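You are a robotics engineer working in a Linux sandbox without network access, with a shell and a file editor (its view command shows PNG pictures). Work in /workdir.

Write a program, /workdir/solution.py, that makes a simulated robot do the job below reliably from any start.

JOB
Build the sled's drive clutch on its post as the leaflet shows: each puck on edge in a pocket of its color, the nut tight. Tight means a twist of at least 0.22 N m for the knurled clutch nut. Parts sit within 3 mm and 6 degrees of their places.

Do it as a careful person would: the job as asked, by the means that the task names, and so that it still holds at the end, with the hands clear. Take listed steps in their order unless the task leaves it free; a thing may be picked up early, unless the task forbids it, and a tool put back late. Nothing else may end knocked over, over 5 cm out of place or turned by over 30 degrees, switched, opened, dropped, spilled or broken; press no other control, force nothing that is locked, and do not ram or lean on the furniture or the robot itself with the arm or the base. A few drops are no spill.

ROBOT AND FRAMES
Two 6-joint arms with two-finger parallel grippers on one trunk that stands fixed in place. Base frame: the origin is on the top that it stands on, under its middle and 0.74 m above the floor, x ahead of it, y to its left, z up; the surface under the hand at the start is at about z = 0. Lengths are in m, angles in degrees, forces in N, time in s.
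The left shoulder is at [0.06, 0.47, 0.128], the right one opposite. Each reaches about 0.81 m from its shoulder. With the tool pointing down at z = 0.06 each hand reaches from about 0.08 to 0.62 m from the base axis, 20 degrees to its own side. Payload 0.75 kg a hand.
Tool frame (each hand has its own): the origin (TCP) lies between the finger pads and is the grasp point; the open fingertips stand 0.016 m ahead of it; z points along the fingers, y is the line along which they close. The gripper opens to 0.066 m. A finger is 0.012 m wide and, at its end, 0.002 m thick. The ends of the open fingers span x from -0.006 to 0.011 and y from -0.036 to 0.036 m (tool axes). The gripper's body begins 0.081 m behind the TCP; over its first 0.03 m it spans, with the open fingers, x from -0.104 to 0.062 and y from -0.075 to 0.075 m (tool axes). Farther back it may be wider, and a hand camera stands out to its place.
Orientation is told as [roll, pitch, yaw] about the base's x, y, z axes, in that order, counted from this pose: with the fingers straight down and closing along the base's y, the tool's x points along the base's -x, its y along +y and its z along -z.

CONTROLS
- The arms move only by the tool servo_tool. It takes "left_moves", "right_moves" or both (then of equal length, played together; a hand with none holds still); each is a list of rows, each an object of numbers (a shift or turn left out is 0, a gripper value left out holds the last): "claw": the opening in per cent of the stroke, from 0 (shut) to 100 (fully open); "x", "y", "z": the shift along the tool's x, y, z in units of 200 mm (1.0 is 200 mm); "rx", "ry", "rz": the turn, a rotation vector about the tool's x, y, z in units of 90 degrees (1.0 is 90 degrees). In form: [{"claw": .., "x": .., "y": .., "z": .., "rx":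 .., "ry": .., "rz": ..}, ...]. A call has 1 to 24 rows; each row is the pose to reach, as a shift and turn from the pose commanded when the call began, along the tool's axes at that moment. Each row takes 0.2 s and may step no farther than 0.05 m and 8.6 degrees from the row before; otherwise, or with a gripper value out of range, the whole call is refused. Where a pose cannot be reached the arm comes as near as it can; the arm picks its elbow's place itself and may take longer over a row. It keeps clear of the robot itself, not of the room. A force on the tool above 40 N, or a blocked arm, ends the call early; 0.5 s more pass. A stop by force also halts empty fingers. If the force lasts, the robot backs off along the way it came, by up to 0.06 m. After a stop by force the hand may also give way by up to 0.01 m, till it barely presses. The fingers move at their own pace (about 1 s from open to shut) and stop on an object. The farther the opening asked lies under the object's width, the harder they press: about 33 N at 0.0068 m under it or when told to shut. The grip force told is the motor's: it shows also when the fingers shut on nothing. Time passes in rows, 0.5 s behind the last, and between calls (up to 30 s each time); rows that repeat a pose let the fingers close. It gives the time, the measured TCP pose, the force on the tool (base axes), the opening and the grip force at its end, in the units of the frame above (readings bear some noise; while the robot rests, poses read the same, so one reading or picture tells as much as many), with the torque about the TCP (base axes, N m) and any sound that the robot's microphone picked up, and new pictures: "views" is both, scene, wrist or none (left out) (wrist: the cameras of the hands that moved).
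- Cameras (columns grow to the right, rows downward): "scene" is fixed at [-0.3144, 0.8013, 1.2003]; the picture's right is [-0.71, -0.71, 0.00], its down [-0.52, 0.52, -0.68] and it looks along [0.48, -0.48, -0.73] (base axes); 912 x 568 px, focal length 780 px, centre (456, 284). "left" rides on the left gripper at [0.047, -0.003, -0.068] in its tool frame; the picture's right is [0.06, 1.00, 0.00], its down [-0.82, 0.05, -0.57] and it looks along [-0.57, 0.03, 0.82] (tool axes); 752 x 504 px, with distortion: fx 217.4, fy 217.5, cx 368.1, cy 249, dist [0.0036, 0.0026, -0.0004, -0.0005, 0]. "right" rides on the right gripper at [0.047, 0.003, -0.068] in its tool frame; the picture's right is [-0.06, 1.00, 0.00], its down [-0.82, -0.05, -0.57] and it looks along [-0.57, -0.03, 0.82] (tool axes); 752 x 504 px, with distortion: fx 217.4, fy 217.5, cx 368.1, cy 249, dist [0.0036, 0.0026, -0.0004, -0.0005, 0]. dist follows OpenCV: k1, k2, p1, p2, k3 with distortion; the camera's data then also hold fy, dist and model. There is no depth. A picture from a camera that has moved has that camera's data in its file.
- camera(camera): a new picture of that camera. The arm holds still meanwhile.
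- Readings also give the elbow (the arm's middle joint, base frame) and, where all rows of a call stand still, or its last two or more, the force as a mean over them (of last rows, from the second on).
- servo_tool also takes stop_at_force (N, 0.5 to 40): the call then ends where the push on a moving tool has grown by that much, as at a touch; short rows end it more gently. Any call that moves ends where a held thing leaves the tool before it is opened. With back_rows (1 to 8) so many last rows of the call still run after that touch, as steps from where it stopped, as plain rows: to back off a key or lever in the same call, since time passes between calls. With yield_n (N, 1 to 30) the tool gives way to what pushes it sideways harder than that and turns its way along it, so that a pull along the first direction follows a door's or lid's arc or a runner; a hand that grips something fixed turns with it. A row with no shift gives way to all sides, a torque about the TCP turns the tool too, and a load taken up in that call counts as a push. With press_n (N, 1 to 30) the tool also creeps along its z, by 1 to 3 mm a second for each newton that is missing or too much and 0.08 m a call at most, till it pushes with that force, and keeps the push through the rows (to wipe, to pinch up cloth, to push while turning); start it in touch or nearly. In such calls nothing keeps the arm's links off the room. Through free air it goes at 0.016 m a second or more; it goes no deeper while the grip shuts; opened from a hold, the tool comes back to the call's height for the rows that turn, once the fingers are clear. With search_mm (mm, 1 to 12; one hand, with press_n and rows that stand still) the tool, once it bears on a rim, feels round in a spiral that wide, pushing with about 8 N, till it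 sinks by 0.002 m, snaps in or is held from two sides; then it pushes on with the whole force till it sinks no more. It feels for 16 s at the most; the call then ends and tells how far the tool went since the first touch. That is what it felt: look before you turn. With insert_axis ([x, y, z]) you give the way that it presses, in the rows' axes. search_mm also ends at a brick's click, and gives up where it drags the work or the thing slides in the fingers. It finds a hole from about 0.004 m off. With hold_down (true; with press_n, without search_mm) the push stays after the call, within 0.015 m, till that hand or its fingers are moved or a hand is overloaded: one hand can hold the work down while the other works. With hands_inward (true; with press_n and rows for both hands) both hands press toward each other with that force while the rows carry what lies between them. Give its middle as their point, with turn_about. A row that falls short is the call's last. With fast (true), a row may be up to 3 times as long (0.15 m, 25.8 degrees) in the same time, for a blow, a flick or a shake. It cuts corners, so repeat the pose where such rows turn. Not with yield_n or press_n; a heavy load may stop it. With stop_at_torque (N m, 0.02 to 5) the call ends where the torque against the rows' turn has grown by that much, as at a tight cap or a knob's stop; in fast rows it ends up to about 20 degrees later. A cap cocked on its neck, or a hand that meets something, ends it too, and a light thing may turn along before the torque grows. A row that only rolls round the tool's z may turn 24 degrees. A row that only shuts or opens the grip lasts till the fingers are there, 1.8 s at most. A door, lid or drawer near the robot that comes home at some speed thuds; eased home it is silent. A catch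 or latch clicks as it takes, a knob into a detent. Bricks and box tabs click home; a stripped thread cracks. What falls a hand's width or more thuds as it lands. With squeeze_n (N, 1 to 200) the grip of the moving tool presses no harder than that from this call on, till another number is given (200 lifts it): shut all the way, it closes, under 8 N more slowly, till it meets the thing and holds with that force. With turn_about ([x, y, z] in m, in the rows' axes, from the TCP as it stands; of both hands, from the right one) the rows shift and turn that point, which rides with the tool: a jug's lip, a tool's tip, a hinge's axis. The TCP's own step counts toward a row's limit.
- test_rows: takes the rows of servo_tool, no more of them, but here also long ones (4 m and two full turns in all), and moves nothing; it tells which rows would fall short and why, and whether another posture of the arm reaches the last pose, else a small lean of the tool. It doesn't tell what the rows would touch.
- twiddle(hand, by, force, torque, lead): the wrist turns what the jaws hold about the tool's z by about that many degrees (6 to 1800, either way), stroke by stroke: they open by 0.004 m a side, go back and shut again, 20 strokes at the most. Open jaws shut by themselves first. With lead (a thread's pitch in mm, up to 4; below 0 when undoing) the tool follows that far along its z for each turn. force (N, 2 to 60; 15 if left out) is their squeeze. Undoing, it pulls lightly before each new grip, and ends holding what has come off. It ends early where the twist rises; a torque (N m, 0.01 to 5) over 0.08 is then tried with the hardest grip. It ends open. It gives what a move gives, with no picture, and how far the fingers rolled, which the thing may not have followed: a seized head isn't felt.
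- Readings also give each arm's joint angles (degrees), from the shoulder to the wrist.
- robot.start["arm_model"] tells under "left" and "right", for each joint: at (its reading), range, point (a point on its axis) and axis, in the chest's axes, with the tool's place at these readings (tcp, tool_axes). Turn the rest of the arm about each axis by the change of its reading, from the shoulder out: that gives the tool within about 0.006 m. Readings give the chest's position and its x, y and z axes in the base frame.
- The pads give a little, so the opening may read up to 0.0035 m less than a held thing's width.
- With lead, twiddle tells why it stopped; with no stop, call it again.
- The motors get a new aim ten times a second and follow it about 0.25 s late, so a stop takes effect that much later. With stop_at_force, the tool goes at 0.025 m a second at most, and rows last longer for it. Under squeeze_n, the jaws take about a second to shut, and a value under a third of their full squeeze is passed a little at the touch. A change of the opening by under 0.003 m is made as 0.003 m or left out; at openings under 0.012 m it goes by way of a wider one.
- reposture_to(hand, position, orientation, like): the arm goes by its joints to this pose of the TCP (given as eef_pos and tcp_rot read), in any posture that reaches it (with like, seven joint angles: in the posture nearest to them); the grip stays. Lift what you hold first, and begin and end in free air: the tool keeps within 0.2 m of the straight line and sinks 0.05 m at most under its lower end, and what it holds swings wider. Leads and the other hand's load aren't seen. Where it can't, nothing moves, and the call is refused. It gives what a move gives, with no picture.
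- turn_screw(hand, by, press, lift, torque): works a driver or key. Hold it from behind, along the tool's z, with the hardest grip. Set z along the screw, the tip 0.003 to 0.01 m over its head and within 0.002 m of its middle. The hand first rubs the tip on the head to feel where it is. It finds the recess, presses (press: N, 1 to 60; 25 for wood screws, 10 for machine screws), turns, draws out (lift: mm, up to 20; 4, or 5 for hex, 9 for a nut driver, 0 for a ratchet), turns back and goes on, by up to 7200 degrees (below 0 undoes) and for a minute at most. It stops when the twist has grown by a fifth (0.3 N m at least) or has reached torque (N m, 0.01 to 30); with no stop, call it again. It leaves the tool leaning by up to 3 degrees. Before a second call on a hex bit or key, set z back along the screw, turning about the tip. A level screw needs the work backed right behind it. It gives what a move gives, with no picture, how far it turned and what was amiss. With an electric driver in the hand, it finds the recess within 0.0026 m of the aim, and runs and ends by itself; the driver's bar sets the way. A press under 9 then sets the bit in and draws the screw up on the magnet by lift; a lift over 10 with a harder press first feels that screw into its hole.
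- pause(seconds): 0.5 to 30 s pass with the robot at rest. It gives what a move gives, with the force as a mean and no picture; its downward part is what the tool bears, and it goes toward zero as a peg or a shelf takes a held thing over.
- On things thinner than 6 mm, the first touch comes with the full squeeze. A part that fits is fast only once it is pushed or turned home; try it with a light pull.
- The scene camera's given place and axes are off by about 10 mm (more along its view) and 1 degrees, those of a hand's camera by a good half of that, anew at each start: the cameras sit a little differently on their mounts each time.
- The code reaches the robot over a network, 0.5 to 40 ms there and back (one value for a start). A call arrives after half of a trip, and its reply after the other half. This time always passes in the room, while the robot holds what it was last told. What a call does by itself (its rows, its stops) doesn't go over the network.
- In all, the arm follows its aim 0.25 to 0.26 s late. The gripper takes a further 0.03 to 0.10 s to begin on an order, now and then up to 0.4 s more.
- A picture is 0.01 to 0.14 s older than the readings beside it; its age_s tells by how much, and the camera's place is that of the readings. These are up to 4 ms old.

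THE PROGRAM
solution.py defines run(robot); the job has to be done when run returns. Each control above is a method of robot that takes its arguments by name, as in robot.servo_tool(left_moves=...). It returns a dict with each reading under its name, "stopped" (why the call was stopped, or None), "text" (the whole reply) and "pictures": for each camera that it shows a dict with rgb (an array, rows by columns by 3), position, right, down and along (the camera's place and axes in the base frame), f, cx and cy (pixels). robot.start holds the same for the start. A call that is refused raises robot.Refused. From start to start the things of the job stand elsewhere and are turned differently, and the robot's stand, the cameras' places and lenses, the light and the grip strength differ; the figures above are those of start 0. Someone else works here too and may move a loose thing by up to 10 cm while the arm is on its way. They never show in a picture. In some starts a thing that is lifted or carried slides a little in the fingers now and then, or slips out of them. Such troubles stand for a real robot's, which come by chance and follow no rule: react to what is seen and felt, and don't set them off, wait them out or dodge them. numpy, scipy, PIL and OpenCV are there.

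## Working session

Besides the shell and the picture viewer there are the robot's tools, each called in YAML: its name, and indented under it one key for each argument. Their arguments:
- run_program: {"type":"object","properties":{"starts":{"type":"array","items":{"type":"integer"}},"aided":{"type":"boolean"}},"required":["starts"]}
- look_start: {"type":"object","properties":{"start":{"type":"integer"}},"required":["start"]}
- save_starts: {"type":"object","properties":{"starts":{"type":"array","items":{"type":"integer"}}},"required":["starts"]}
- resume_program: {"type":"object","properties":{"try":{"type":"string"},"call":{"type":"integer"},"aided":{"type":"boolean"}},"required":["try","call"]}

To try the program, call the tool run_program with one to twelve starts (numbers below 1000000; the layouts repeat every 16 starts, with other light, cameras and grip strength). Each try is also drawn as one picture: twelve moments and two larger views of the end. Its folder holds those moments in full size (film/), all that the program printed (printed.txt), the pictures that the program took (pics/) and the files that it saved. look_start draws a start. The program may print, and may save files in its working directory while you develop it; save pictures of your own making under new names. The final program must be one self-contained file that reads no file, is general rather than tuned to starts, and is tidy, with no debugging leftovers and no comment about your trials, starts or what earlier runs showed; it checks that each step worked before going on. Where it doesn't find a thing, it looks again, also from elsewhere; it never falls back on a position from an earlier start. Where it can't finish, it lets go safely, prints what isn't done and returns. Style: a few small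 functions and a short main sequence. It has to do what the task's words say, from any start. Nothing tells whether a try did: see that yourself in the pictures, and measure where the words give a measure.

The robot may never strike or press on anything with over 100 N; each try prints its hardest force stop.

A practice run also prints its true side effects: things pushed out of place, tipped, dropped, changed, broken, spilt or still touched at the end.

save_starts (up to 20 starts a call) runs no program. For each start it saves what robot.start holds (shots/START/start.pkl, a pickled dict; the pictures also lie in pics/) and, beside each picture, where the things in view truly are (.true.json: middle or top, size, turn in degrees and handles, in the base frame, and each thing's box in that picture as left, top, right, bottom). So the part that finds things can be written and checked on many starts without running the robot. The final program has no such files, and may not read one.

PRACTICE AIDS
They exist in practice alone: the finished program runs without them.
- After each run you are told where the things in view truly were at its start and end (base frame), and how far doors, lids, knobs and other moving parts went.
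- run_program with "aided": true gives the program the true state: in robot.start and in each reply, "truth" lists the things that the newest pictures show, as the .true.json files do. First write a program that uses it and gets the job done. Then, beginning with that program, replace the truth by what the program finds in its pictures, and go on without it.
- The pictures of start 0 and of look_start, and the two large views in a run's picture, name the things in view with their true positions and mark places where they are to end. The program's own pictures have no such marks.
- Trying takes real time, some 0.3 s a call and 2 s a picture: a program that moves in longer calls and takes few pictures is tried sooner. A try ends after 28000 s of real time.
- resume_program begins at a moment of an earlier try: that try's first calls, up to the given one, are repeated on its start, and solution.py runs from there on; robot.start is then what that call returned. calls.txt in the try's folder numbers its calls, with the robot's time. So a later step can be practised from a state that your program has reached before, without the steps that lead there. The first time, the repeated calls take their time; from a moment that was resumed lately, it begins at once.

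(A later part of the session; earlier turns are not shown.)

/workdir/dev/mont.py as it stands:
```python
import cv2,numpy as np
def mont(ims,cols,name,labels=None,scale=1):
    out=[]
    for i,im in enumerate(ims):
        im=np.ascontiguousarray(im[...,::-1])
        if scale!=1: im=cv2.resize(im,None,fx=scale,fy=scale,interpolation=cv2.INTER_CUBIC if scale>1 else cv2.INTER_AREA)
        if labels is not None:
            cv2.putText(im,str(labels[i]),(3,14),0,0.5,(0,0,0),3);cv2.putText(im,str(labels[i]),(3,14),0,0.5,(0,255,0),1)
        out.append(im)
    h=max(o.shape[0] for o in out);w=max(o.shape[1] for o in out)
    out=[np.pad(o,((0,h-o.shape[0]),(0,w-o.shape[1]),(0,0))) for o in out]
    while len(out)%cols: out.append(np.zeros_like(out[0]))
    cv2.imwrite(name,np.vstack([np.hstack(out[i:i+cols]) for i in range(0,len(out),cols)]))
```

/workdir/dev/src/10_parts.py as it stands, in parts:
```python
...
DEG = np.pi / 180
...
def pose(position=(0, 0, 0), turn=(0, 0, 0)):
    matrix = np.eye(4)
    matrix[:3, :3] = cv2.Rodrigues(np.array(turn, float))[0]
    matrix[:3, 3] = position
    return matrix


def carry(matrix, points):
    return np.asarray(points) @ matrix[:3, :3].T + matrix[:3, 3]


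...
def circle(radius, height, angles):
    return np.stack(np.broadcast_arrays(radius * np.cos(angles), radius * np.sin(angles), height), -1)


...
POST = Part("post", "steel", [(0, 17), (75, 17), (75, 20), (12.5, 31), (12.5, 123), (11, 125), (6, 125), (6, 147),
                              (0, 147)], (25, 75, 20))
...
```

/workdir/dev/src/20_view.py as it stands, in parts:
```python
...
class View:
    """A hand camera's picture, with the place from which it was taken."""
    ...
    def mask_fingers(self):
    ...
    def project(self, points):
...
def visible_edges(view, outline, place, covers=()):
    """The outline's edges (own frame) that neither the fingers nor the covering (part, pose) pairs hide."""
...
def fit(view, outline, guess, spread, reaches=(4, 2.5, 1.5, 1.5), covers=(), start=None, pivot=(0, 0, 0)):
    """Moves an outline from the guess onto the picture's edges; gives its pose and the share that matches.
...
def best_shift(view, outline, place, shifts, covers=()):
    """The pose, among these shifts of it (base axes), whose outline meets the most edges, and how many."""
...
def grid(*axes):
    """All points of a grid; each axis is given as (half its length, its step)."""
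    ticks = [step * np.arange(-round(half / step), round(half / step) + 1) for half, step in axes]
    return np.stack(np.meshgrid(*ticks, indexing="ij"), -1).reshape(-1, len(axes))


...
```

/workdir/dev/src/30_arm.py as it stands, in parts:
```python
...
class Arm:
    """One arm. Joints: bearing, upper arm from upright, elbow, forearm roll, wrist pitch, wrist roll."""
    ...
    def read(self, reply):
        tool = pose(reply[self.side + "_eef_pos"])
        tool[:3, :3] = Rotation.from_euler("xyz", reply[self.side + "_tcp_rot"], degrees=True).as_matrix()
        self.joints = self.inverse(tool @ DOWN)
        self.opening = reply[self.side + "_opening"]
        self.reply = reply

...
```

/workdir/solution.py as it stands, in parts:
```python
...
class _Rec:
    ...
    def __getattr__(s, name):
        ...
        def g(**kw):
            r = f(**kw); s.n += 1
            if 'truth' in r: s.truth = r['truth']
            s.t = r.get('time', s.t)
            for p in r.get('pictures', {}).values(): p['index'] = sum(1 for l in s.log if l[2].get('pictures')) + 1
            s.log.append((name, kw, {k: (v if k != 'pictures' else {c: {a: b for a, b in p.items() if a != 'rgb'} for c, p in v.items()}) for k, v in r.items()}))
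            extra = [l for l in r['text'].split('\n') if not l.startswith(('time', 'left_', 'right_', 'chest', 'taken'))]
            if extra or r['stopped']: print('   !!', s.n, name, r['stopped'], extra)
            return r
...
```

```bash
cd /workdir; sed -i "s/'chest', 'taken'))\]/'chest', 'taken')) and 'joints allow a turn' not in l]/" dev/wrap.py
cat > dev/off.py <<'E'
"""offline helpers: load the source and a run's views"""
import glob,pickle,os,sys
sys.path.insert(0,'/workdir/dev')
from mont import mont
for _f in sorted(glob.glob('/workdir/dev/src/*.py')): exec(compile(open(_f).read(),_f,'exec'))
np.set_printoptions(precision=2,suppress=True,linewidth=200)
class Run:
    def __init__(s,n):
        s.dir=glob.glob('/workdir/runs/%03d_*'%n)[0] if isinstance(n,int) else n
        d=pickle.load(open(s.dir+'/log.pkl','rb'));s.log=d['log'];s.views=d['views'];s.start=d['start']
        s.files=[f for f in sorted(glob.glob(s.dir+'/pics/*.png'),key=lambda f:int(os.path.basename(f).split('_')[0])) if not os.path.basename(f).startswith('000')]
        s.pics=[p for l in s.log for p in l[2].get('pictures',{}).values()]
        s.files=s.files[-len(s.pics):]
        s.by={v['index']:v for v in s.views}
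    def pic(s,i): return dict(s.pics[i-1],rgb=cv2.imread(s.files[i-1])[...,::-1].copy())
    def view(s,i):
        r=s.by[i];v=View(s.pic(i),r['camera'],r['hand'],r['opening']);v.mask_fingers();v.joints=r['joints'];v.truth=r['truth'];v.side=r['side'];v.rgb=s.pic(i)['rgb'];v.index=i
        return v
def overlay(v,items,sc=3,pad=10,gamma=.7,box=None):
    """items: (outline, place[, covers])"""
    U=[v.project(carry(it[1],visible_edges(v,*it)[0])) for it in items]
    im=cv2.resize((255*(v.rgb/255)**gamma).astype(np.uint8),None,fx=sc,fy=sc,interpolation=cv2.INTER_CUBIC)
    for k,uv in enumerate(U):
        for p in (uv+.5)*sc-.5: cv2.circle(im,(int(round(p[0])),int(round(p[1]))),1,[(0,255,0),(255,0,255),(0,255,255)][k%3],-1)
    if box is None:
        u=np.vstack(U) if U and sum(map(len,U)) else np.array([[200,100],[550,300]]);box=[max(0,u[:,0].min()-pad),max(0,u[:,1].min()-pad),u[:,0].max()+pad,u[:,1].max()+pad]
    return im[int(box[1]*sc):int(box[3]*sc),int(box[0]*sc):int(box[2]*sc)]
class FakeRobot:
    def __init__(s,start): s.start=start
def fake_arm(side,s=0):
    return Arm(FakeRobot(pickle.load(open(f'/workdir/shots/{s}/start.pkl','rb'))),side)
E
cat > dev/t1.py <<'E'
from off import *
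r=Run(8);print(len(r.files),len(r.pics))
A=fake_arm('left')
prev=None
for i in list(range(47,57))+list(range(73,83)):
    name,kw,rep=r.log[i]
    A.read(r.log[i-1][2]);q0=A.joints;A.read(rep)
    print(i,len(kw.get('left_moves',[])),np.degrees(A.joints[1:3]).round(0),'dq',np.degrees(A.joints-q0),np.array(rep['left_eef_pos'])*1000,rep['left_contact_force'])
ims=[]
for i in (5,6,7,9):
    v=r.view(i);place=pose((.3,.125,0))
    st=best_shift(v,POST.outline,place,grid((.03,.002),(.03,.002),(.016,.004)))[0]
    pl,m=fit(v,POST.outline,place,[.03,.03,.015,4*DEG,4*DEG,1*DEG],(6,4,2.5,1.5,1.5),start=st);ims.append(overlay(v,[(POST.outline,pl)],2.5))
mont(ims,4,'/workdir/v/a.png')
E
cd dev; python3 t1.py
```

```text
33 33
47 14 [57. 12.] dq [ 16.53  28.72 -46.24  -0.37  -2.6    0.  ] [378.9 -38.2 214.1] [-3.0, 4.6, -4.3]
48 10 [53. 46.] dq [  0.    -3.59  34.39   0.18 -31.12   0.07] [381.9 -43.4  71.6] [4.2, -6.6, 0.1]
49 4 [53. 46.] dq [ 0.11 -0.24 -0.06 -0.19 -0.1   0.  ] [382.8 -43.8  74.6] [3.5, -3.9, 0.3]
50 4 [53. 46.] dq [ 0.04 -0.15  0.1  -0.14  0.44  0.11] [381.9 -42.3  75. ] [-2.2, 5.9, -2.1]
51 4 [53. 46.] dq [-0.03  0.04 -0.17 -0.25 -0.28 -0.1 ] [381.8 -44.2  75.9] [0.4, -1.4, 0.2]
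52 4 [53. 46.] dq [-0.06  0.36 -0.6   0.43  0.35 -0.17] [382.9 -44.7  75.5] [1.6, -2.4, -0.6]
53 4 [53. 46.] dq [ 0.01 -0.03  0.02 -0.07 -0.2   0.51] [383.1 -45.3  75.9] [1.7, -3.3, 1.4]
54 4 [53. 46.] dq [-0.02  0.01  0.43  0.15  0.28 -0.46] [381.9 -42.9  72.8] [-3.7, 5.1, -1.5]
55 4 [53. 46.] dq [-0.02 -0.05  0.08  0.02 -0.62 -0.04] [382.7 -44.5  73.6] [3.9, -5.3, 2.3]
56 4 [53. 46.] dq [ 0.01  0.03 -0.02  0.16  0.99  0.06] [381.6 -41.4  72.3] [-2.5, 4.7, -1.7]
73 17 [57. 12.] dq [ 29.18   3.97  -3.49   0.01 -18.88  -0.66] [454.1  17.1 211. ] [-5.5, 7.1, -4.2]
74 10 [57. 40.] dq [  0.03  -0.59  28.52   0.09 -28.24   0.25] [464.9   4.3  70.3] [-5.9, 6.6, -2.0]
75 4 [57. 40.] dq [ 0.05  0.06 -0.77 -0.49  0.28  0.64] [465.4   2.1  74.1] [4.3, -5.3, 0.9]
76 4 [57. 40.] dq [-0.    0.03 -0.05  0.1   0.72 -0.03] [464.2   4.   73.3] [-3.7, 4.2, -1.1]
77 4 [57. 40.] dq [-0.01 -0.08  0.16  0.27 -0.69  0.05] [465.9   3.2  73.9] [0.4, -1.2, 1.0]
78 4 [57. 40.] dq [-0.02  0.03 -0.05  0.03  0.83 -0.1 ] [464.2   5.1  73. ] [-3.3, 3.9, -1.1]
79 4 [57. 40.] dq [ 0.04 -0.1   0.6   0.05 -1.21  0.17] [465.7   4.1  71.6] [5.0, -5.8, 1.1]
80 4 [57. 40.] dq [-0.    0.06 -0.   -0.25  0.46 -0.73] [464.1   4.8  70.4] [-0.7, 0.0, -0.6]
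81 4 [56. 41.] dq [ 0.03 -0.26  0.38  0.02 -0.74  0.57] [465.1   4.1  71.6] [-1.9, 2.1, -0.1]
82 4 [57. 41.] dq [ 0.02  0.17  0.06 -0.17  0.27 -0.38] [464.    4.9  69. ] [3.5, -5.3, 1.2]
```

View /workdir/v/a.png

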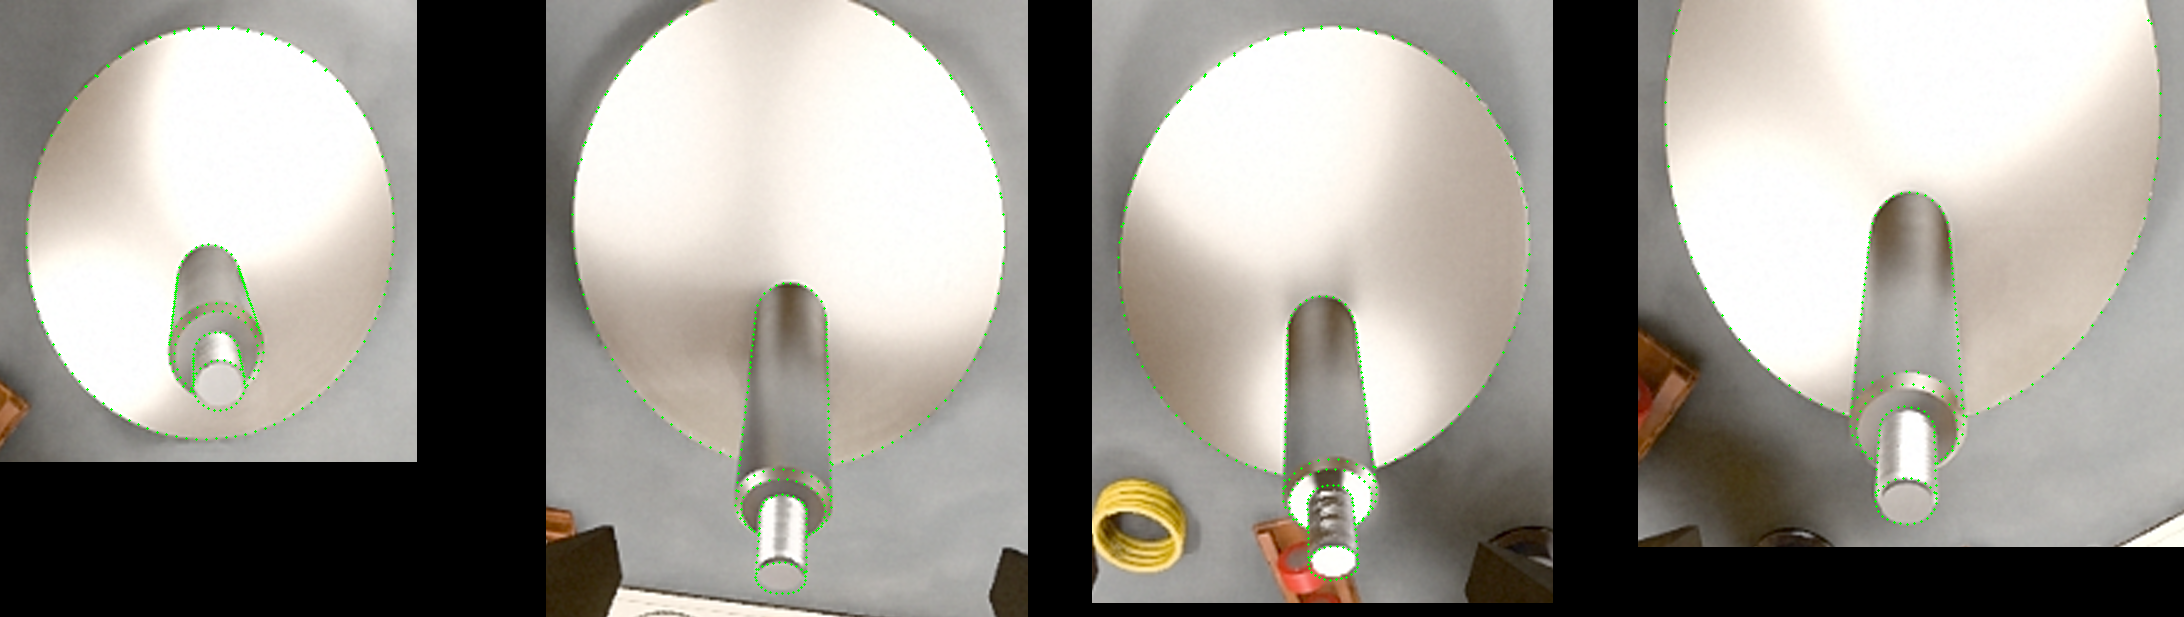

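```bash
cd /workdir && ls -la . dev dev/src && wc -l dev/src/*
```

```text
.:
total 68
drwxr-xr-x  8 agent agent  4096 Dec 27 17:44 .
drwxr-xr-x 22 root  root   4096 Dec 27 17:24 ..
drwxr-xr-x  3 agent agent  4096 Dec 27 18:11 dev
drwxr-xr-x  2 agent agent  4096 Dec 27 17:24 pics
drwxr-xr-x  9 agent agent  4096 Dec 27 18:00 runs
drwxr-xr-x 18 agent agent  4096 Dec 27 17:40 shots
-rw-r--r--  1 agent agent 28689 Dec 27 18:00 solution.py
drwxr-xr-x  3 agent agent  4096 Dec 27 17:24 start0
drwxr-xr-x  2 agent agent  4096 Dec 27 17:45 v

dev:
total 199976
drwxr-xr-x 3 agent agent      4096 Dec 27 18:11 .
drwxr-xr-x 8 agent agent      4096 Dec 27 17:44 ..
-rw-r--r-- 1 agent agent      1085 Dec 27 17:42 base0.py
-rw-r--r-- 1 agent agent      3972 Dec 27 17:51 cal1.pkl
-rw-r--r-- 1 agent agent       725 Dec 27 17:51 cal1.py
-rw-r--r-- 1 agent agent      1147 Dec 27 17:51 cal2.pkl
-rw-r--r-- 1 agent agent       914 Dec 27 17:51 cal2.py
-rw-r--r-- 1 agent agent      1652 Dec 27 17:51 cal3.py
-rw-r--r-- 1 agent agent      3596 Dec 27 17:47 dims.py
-rw-r--r-- 1 agent agent      2267 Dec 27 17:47 dims2.py
-rw-r--r-- 1 agent agent      3029 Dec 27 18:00 exp1.py
-rw-r--r-- 1 agent agent      1455 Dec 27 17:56 fing.py
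-rw-r--r-- 1 agent agent      3141 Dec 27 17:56 fing2.py
-rw-r--r-- 1 agent agent 204682006 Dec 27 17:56 fingV.pkl
-rw-r--r-- 1 agent agent      1180 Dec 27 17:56 grip.py
-rw-r--r-- 1 agent agent       916 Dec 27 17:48 kin0.py
-rw-r--r-- 1 agent agent       826 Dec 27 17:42 layouts.py
-rw-r--r-- 1 agent agent       748 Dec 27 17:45 mont.py
-rw-r--r-- 1 agent agent      2013 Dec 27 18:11 off.py
drwxr-xr-x 2 agent agent      4096 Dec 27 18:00 src
-rw-r--r-- 1 agent agent       701 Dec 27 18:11 t1.py
-rw-r--r-- 1 agent agent      2095 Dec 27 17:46 vis0.py
-rw-r--r-- 1 agent agent      1789 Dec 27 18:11 wrap.py

dev/src:
total 36
drwxr-xr-x 2 agent agent  4096 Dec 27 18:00 .
drwxr-xr-x 3 agent agent  4096 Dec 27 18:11 ..
-rw-r--r-- 1 agent agent  5529 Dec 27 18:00 10_parts.py
-rw-r--r-- 1 agent agent  7852 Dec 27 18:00 20_view.py
-rw-r--r-- 1 agent agent 10525 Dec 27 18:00 30_arm.py
  115 dev/src/10_parts.py
  156 dev/src/20_view.py
  202 dev/src/30_arm.py
  473 total
```

```bash
cd /workdir && cat dev/src/10_parts.py dev/src/20_view.py
```

```text
"""Builds the sled's drive clutch on its post, in the order of the leaflet.

Every part is a solid of revolution, so it is found and measured by fitting its outline to the edges in a
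hand camera's picture. The same fits correct the arms' readings. The left hand does the building; the
right hand brings over what lies beyond the left one's reach.
Poses are 4 x 4 matrices in the base frame. A hand's pose is that of the point between its fingertips,
a part's pose that of the middle of its underside, with z along its axis.
"""
import cv2
import numpy as np
from scipy.optimize import least_squares
from scipy.spatial.transform import Rotation

MM = 0.001
DEG = np.pi / 180
UP = np.array([0.0, 0.0, 1.0])
norm, inv = np.linalg.norm, np.linalg.inv


class Trouble(Exception):
    """A step that could not be done."""


def pose(position=(0, 0, 0), turn=(0, 0, 0)):
    matrix = np.eye(4)
    matrix[:3, :3] = cv2.Rodrigues(np.array(turn, float))[0]
    matrix[:3, 3] = position
    return matrix


def carry(matrix, points):
    return np.asarray(points) @ matrix[:3, :3].T + matrix[:3, 3]


def turn_of(matrix):
    return Rotation.from_matrix(matrix[:3, :3]).as_rotvec()


def raised(matrix, height):
    return pose(UP * height) @ matrix


def angle_between(a, b):
    return np.arctan2(norm(np.cross(a, b)), np.dot(a, b))


def circle(radius, height, angles):
    return np.stack(np.broadcast_arrays(radius * np.cos(angles), radius * np.sin(angles), height), -1)


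# ---------------------------------------------------------------- the parts

class Part:
    """A solid of revolution. Its profile lists (radius, height) in mm: outward, up, then inward."""

    def __init__(self, name, colour, profile, face, grip=None):
        self.name, self.colour = name, colour
        self.profile = np.array(profile, float) * MM
        self.radius, self.height = self.profile.max(0)
        self.face = np.array(face, float) * MM    # inner radius, outer radius and height of its telling face
        self.width, self.depth = np.array(grip or (0, 0)) * MM   # of the grip; depth is from the top
        solid = np.zeros((640, 320), np.uint8)
        cv2.fillPoly(solid, [np.round(self.profile / MM * 4).astype(np.int32) + 2], 1)
        solid[:, :2] = solid[:, 2:3]
        self.solid = cv2.erode(solid, np.ones((3, 3), np.uint8)) > 0

    def hides(self, points, eye):
        """Which of these points (in its own frame) the part hides from the eye."""
        way = (eye - points) / norm(eye - points, axis=1, keepdims=True)
        reach = np.hypot(2 * self.radius, self.height) + max(0.0, -points[:, 2].min())
        ray = points[:, None] + way[:, None] * np.linspace(0.8 * MM, reach, 90)[:, None]
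        row = np.clip(ray[..., 2] * 4 / MM + 2.5, 0, 639).astype(int)
        column = np.clip(np.hypot(ray[..., 0], ray[..., 1]) * 4 / MM + 2.5, 0, 319).astype(int)
        return self.solid[row, column].any(1)

    def outline(self, eye):
        """Points and directions of the rims and flanks that the eye sees, all in the part's frame."""
        points, ways = [], []
        bearing, distance = np.arctan2(eye[1], eye[0]), np.hypot(eye[0], eye[1])
        for (r, h), (r_next, h_next) in zip(self.profile, np.roll(self.profile, -1, 0)):
            if r > 0:
                angles = np.linspace(0, 2 * np.pi, int(20 + r / MM), endpoint=False)
                points.append(circle(r, h, angles))
                ways.append(circle(1, 0, angles + np.pi / 2))
            if r == r_next and h_next - h > 6 * MM and distance > r > 0:
                for side in (-1, 1):
                    heights = np.linspace(h, h_next, int(6 + (h_next - h) / MM / 4))[1:-1]
                    points.append(circle(r, heights, bearing + side * np.arccos(r / distance)))
                    ways.append(np.tile(UP, (len(heights), 1)))
        points, ways = np.vstack(points), np.vstack(ways)
        seen = ~self.hides(points, eye)
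        return points[seen], ways[seen]


def tube(bore, radius, height):
    return [(bore, 0), (radius, 0), (radius, height), (bore, height)]


POST = Part("post", "steel", [(0, 17), (75, 17), (75, 20), (12.5, 31), (12.5, 123), (11, 125), (6, 125), (6, 147),
                              (0, 147)], (25, 75, 20))
BUSHING = Part("bronze bushing", "bronze", [(13, 0), (18, 0), (18, 22), (14.2, 22)], (14.2, 18, 22), (36, 10))
WHITE_WASHER = Part("white thrust washer", "white", tube(12.9, 22, 4), (12.9, 22, 4), (44, 7))
SHEAVE = Part("sliding sheave", "steel", [(13, 0), (20, 0), (75, 12), (75, 52), (72.1, 52), (72.1, 18), (19, 18),
                                         (19, 50), (17.9, 51.5), (13.3, 51.5)], (72, 75, 52), (38, 18))
SEAT = Part("black spring seat", "black", tube(19.8, 27, 4), (19.8, 27, 4), (54, 7))
SPRING = Part("yellow clutch spring", "yellow", tube(21, 25.5, 22.5), (21, 25.5, 22.5), (51, 12))
RED_PUCK = Part("red clutch puck", "red", tube(0, 14, 16), (7, 14, 16), (16, 12))
BLUE_PUCK = Part("blue clutch puck", "blue", tube(0, 14, 16), (7, 14, 16), (16, 12))
COLLAR = Part("stepped steel collar", "dark steel", [(13, 0), (26, 0), (26, 3.5), (16.2, 3.5), (16.2, 18.5), (13, 18.5)],
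              (16.2, 26, 3.5), (33, 10))
COVER = Part("clutch cover", "yellow", [(17, 0), (75, 0), (75, 2), (64.5, 5), (26, 4), (26, 16), (18.1, 16)],
             (26, 75, 2), (52, 9))
STEEL_WASHER = Part("steel clutch washer", "steel", tube(6.6, 22, 4), (6.6, 22, 4), (44, 7))
NUT = Part("knurled clutch nut", "black", tube(6.6, 19, 16), (6.6, 19, 16), (38, 10))
PUCKS = (RED_PUCK, BLUE_PUCK)


# ---------------------------------------------------------------- seeing

FINGER = np.array([(11.3, 18.4, -36), (5.1, 0, 0), (-5.1, 0, 0), (-18.7, 3.75, -36)]) * MM   # outline of a tip
FINGER_ROOT = np.array([(-33, 7.7, -74), (-33, 90, -74), (24, 90, -62), (27, 6, -62), (15, 6, -50)]) * MM


def finger_points(points, opening, side):
    return (points + (0, opening / 2, 0)) * (1, side, 1)


class View:
    """A hand camera's picture, with the place from which it was taken."""

    def __init__(self, picture, camera, hand, opening):
        self.camera, self.hand, self.opening = camera, hand, opening
        self.focal = np.array([picture["f"], picture.get("fy", picture["f"])])
        self.centre = np.array([picture["cx"], picture["cy"]])
        self.dist = np.array(picture.get("dist", np.zeros(5)), float)
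        self.image = cv2.GaussianBlur(np.float32(picture["rgb"]), (0, 0), 0.7)
        light = cv2.GaussianBlur(self.image.mean(2), (0, 0), 1.5)[..., None] + 30
        self.slopes = [cv2.Sobel(self.image, -1, *order, ksize=1) / 2 for order in ((1, 0), (0, 1))]
        self.light = light
        self.clear = np.zeros(self.image.shape[:2], np.float32)
        self.clear[3:-3, 3:-3] = 1

    def mask_fingers(self):
        for side in (-1, 1):
            tip = finger_points(FINGER, self.opening, side)
            root = finger_points(FINGER_ROOT, self.opening, side)
            for corners in (np.vstack([tip, root[:1], tip[1] + 1.8 * (tip[0] - tip[1])]), root):
                hull = cv2.convexHull(np.int32(self.project(carry(self.hand, corners))))
                cv2.fillPoly(self.clear, [hull], 0)
                cv2.polylines(self.clear, [hull], True, 0, 5)

    @property
    def eye(self):
        return self.camera[:3, 3]

    def project(self, points):
        local = (points - self.eye) @ self.camera[:3, :3]
        depth = np.maximum(local[..., 2], 1e-3)
        x, y = np.clip(local[..., 0] / depth, -4, 4), np.clip(local[..., 1] / depth, -4, 4)
        k1, k2, p1, p2, k3 = self.dist
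        r2 = np.minimum(x * x + y * y, 6)
        grow = 1 + r2 * (k1 + r2 * (k2 + r2 * k3))
        bent = [x * grow + 2 * p1 * x * y + p2 * (r2 + 2 * x * x), y * grow + p1 * (r2 + 2 * y * y) + 2 * p2 * x * y]
        return np.stack(bent, -1) * self.focal + self.centre

    def normals(self, points, ways):
        """Where edges show in the picture, and the directions across them."""
        pixels = self.project(points)
        along = self.project(points + 1e-4 * ways) - pixels
        return pixels, along[..., ::-1] * (1, -1) / (norm(along, axis=-1, keepdims=True) + 1e-12)

    def edge_strength(self, pixels, normals):
        """The step in colour across each normal, and the same as a share of the brightness."""
        gx, gy = (sample(slope, pixels) for slope in self.slopes)
        nx, ny = normals[..., :1], normals[..., 1:]
        across, along = norm(gx * nx + gy * ny, axis=-1), norm(gx * ny - gy * nx, axis=-1)
        return across, np.maximum(across - along, 0) / np.maximum(sample(self.light, pixels), 30)

    def find_edges(self, points, ways, reach):
        """For each model edge, the likeliest picture edge within reach (pixels), and how clear it is."""
        pixels, normals = self.normals(points, ways)
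        steps = np.linspace(-reach, reach, int(8 * reach) + 1)
        trail = pixels[:, None] + steps[:, None] * normals[:, None]
        step, share = self.edge_strength(trail, normals[:, None])
        peak = np.zeros(step.shape, bool)
        peak[:, 1:-1] = (step[:, 1:-1] >= step[:, :-2]) & (step[:, 1:-1] > step[:, 2:])
        clearness = peak * share ** 2 / (share ** 2 + 0.04 ** 2) * (sample(self.clear, trail) > 0.99)
        best = (clearness * share ** 0.3 * np.exp(-0.7 * (steps / reach) ** 2)).argmax(1)
        rows = np.arange(len(points))
        around = np.stack([step[rows, np.clip(best + k, 0, len(steps) - 1)] for k in (-3, 0, 3)])
        bend = np.minimum(around[0] - 2 * around[1] + around[2], -1e-3)
        shift = steps[best] + np.clip(0.375 * (around[0] - around[2]) / bend, -0.5, 0.5)
        return pixels + shift[:, None] * normals, normals, clearness[rows, best]


def sample(image, pixels):
    flat = np.float32(pixels).reshape(len(pixels), -1, 2)
    values = cv2.remap(image, flat[..., 0], flat[..., 1], cv2.INTER_LINEAR)
    return values.reshape(pixels.shape[:-1] + values.shape[2:])


def visible_edges(view, outline, place, covers=()):
    """The outline's edges (own frame) that neither the fingers nor the covering (part, pose) pairs hide."""
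    points, ways = outline(carry(inv(place), view.eye))
    seen = sample(view.clear, view.project(carry(place, points))) > 0.99
    for part, where in covers:
        if len(points):
            seen &= ~part.hides(carry(inv(where) @ place, points), carry(inv(where), view.eye))
    return points[seen], ways[seen]


def fit(view, outline, guess, spread, reaches=(4, 2.5, 1.5, 1.5), covers=(), start=None, pivot=(0, 0, 0)):
    """Moves an outline from the guess onto the picture's edges; gives its pose and the share that matches.

    spread tells how far the guess may be off: three shifts and three turns about the pivot, in its own axes.
    """
    to_pivot = pose(pivot)
    offset = inv(guess @ to_pivot) @ (guess if start is None else start) @ to_pivot
    state, spread = np.r_[offset[:3, 3], turn_of(offset)], np.array(spread, float)

    def placed(x):
        return guess @ to_pivot @ pose(x[:3], x[3:]) @ inv(to_pivot)

    for reach in reaches:
        points, ways = visible_edges(view, outline, placed(state), covers)
        if len(points) < 12:
            return placed(state), 0.0
        found, normals, weight = view.find_edges(carry(placed(state), points), ways @ placed(state)[:3, :3].T, reach)

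        def gaps(x):
            return ((view.project(carry(placed(x), points)) - found) * normals).sum(1)

        gap = gaps(state)
        slope = np.stack([(gaps(state + 1e-5 * unit) - gap) / 1e-5 for unit in np.eye(6)], 1)
        change = np.zeros(6)
        for _ in range(5):
            trust = weight / (1 + ((gap + slope @ change) / (0.3 * reach)) ** 2) * 200 / len(points)
            change = -np.linalg.solve(slope.T * trust @ slope + np.diag(spread ** -2),
                                      slope.T * trust @ gap + state / spread ** 2)
        state = state + change
    return placed(state), float(np.mean(weight * np.exp(-(gaps(state) / 0.9) ** 2)))


def best_shift(view, outline, place, shifts, covers=()):
    """The pose, among these shifts of it (base axes), whose outline meets the most edges, and how many."""
    points, ways = visible_edges(view, outline, place, covers)
    if len(points) < 12:
        return place, 0.0
    keep = slice(None, None, 1 + len(points) // 130)
    points, ways = carry(place, points[keep]), ways[keep] @ place[:3, :3].T
    pixels = view.project(points + shifts[:, None])
    share = view.edge_strength(pixels, view.normals(points, ways)[1])[1]
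    score = (share / (share + 0.05) * sample(view.clear, pixels)).mean(1)
    return pose(shifts[score.argmax()]) @ place, score.max()


def grid(*axes):
    """All points of a grid; each axis is given as (half its length, its step)."""
    ticks = [step * np.arange(-round(half / step), round(half / step) + 1) for half, step in axes]
    return np.stack(np.meshgrid(*ticks, indexing="ij"), -1).reshape(-1, len(axes))


def finger_outline(opening):
    shares = np.linspace(0.08, 0.92, 14)[:, None]
    points, ways = [], []
    for side in (-1, 1):
        corners = finger_points(FINGER, opening, side)
        for a, b, at in zip(corners, corners[1:], (shares, shares[2:-2], shares)):
            points.append(a + at * (b - a))
            ways.append(np.tile(b - a, (len(at), 1)) / norm(b - a))
    return lambda eye: (np.vstack(points), np.vstack(ways))
```

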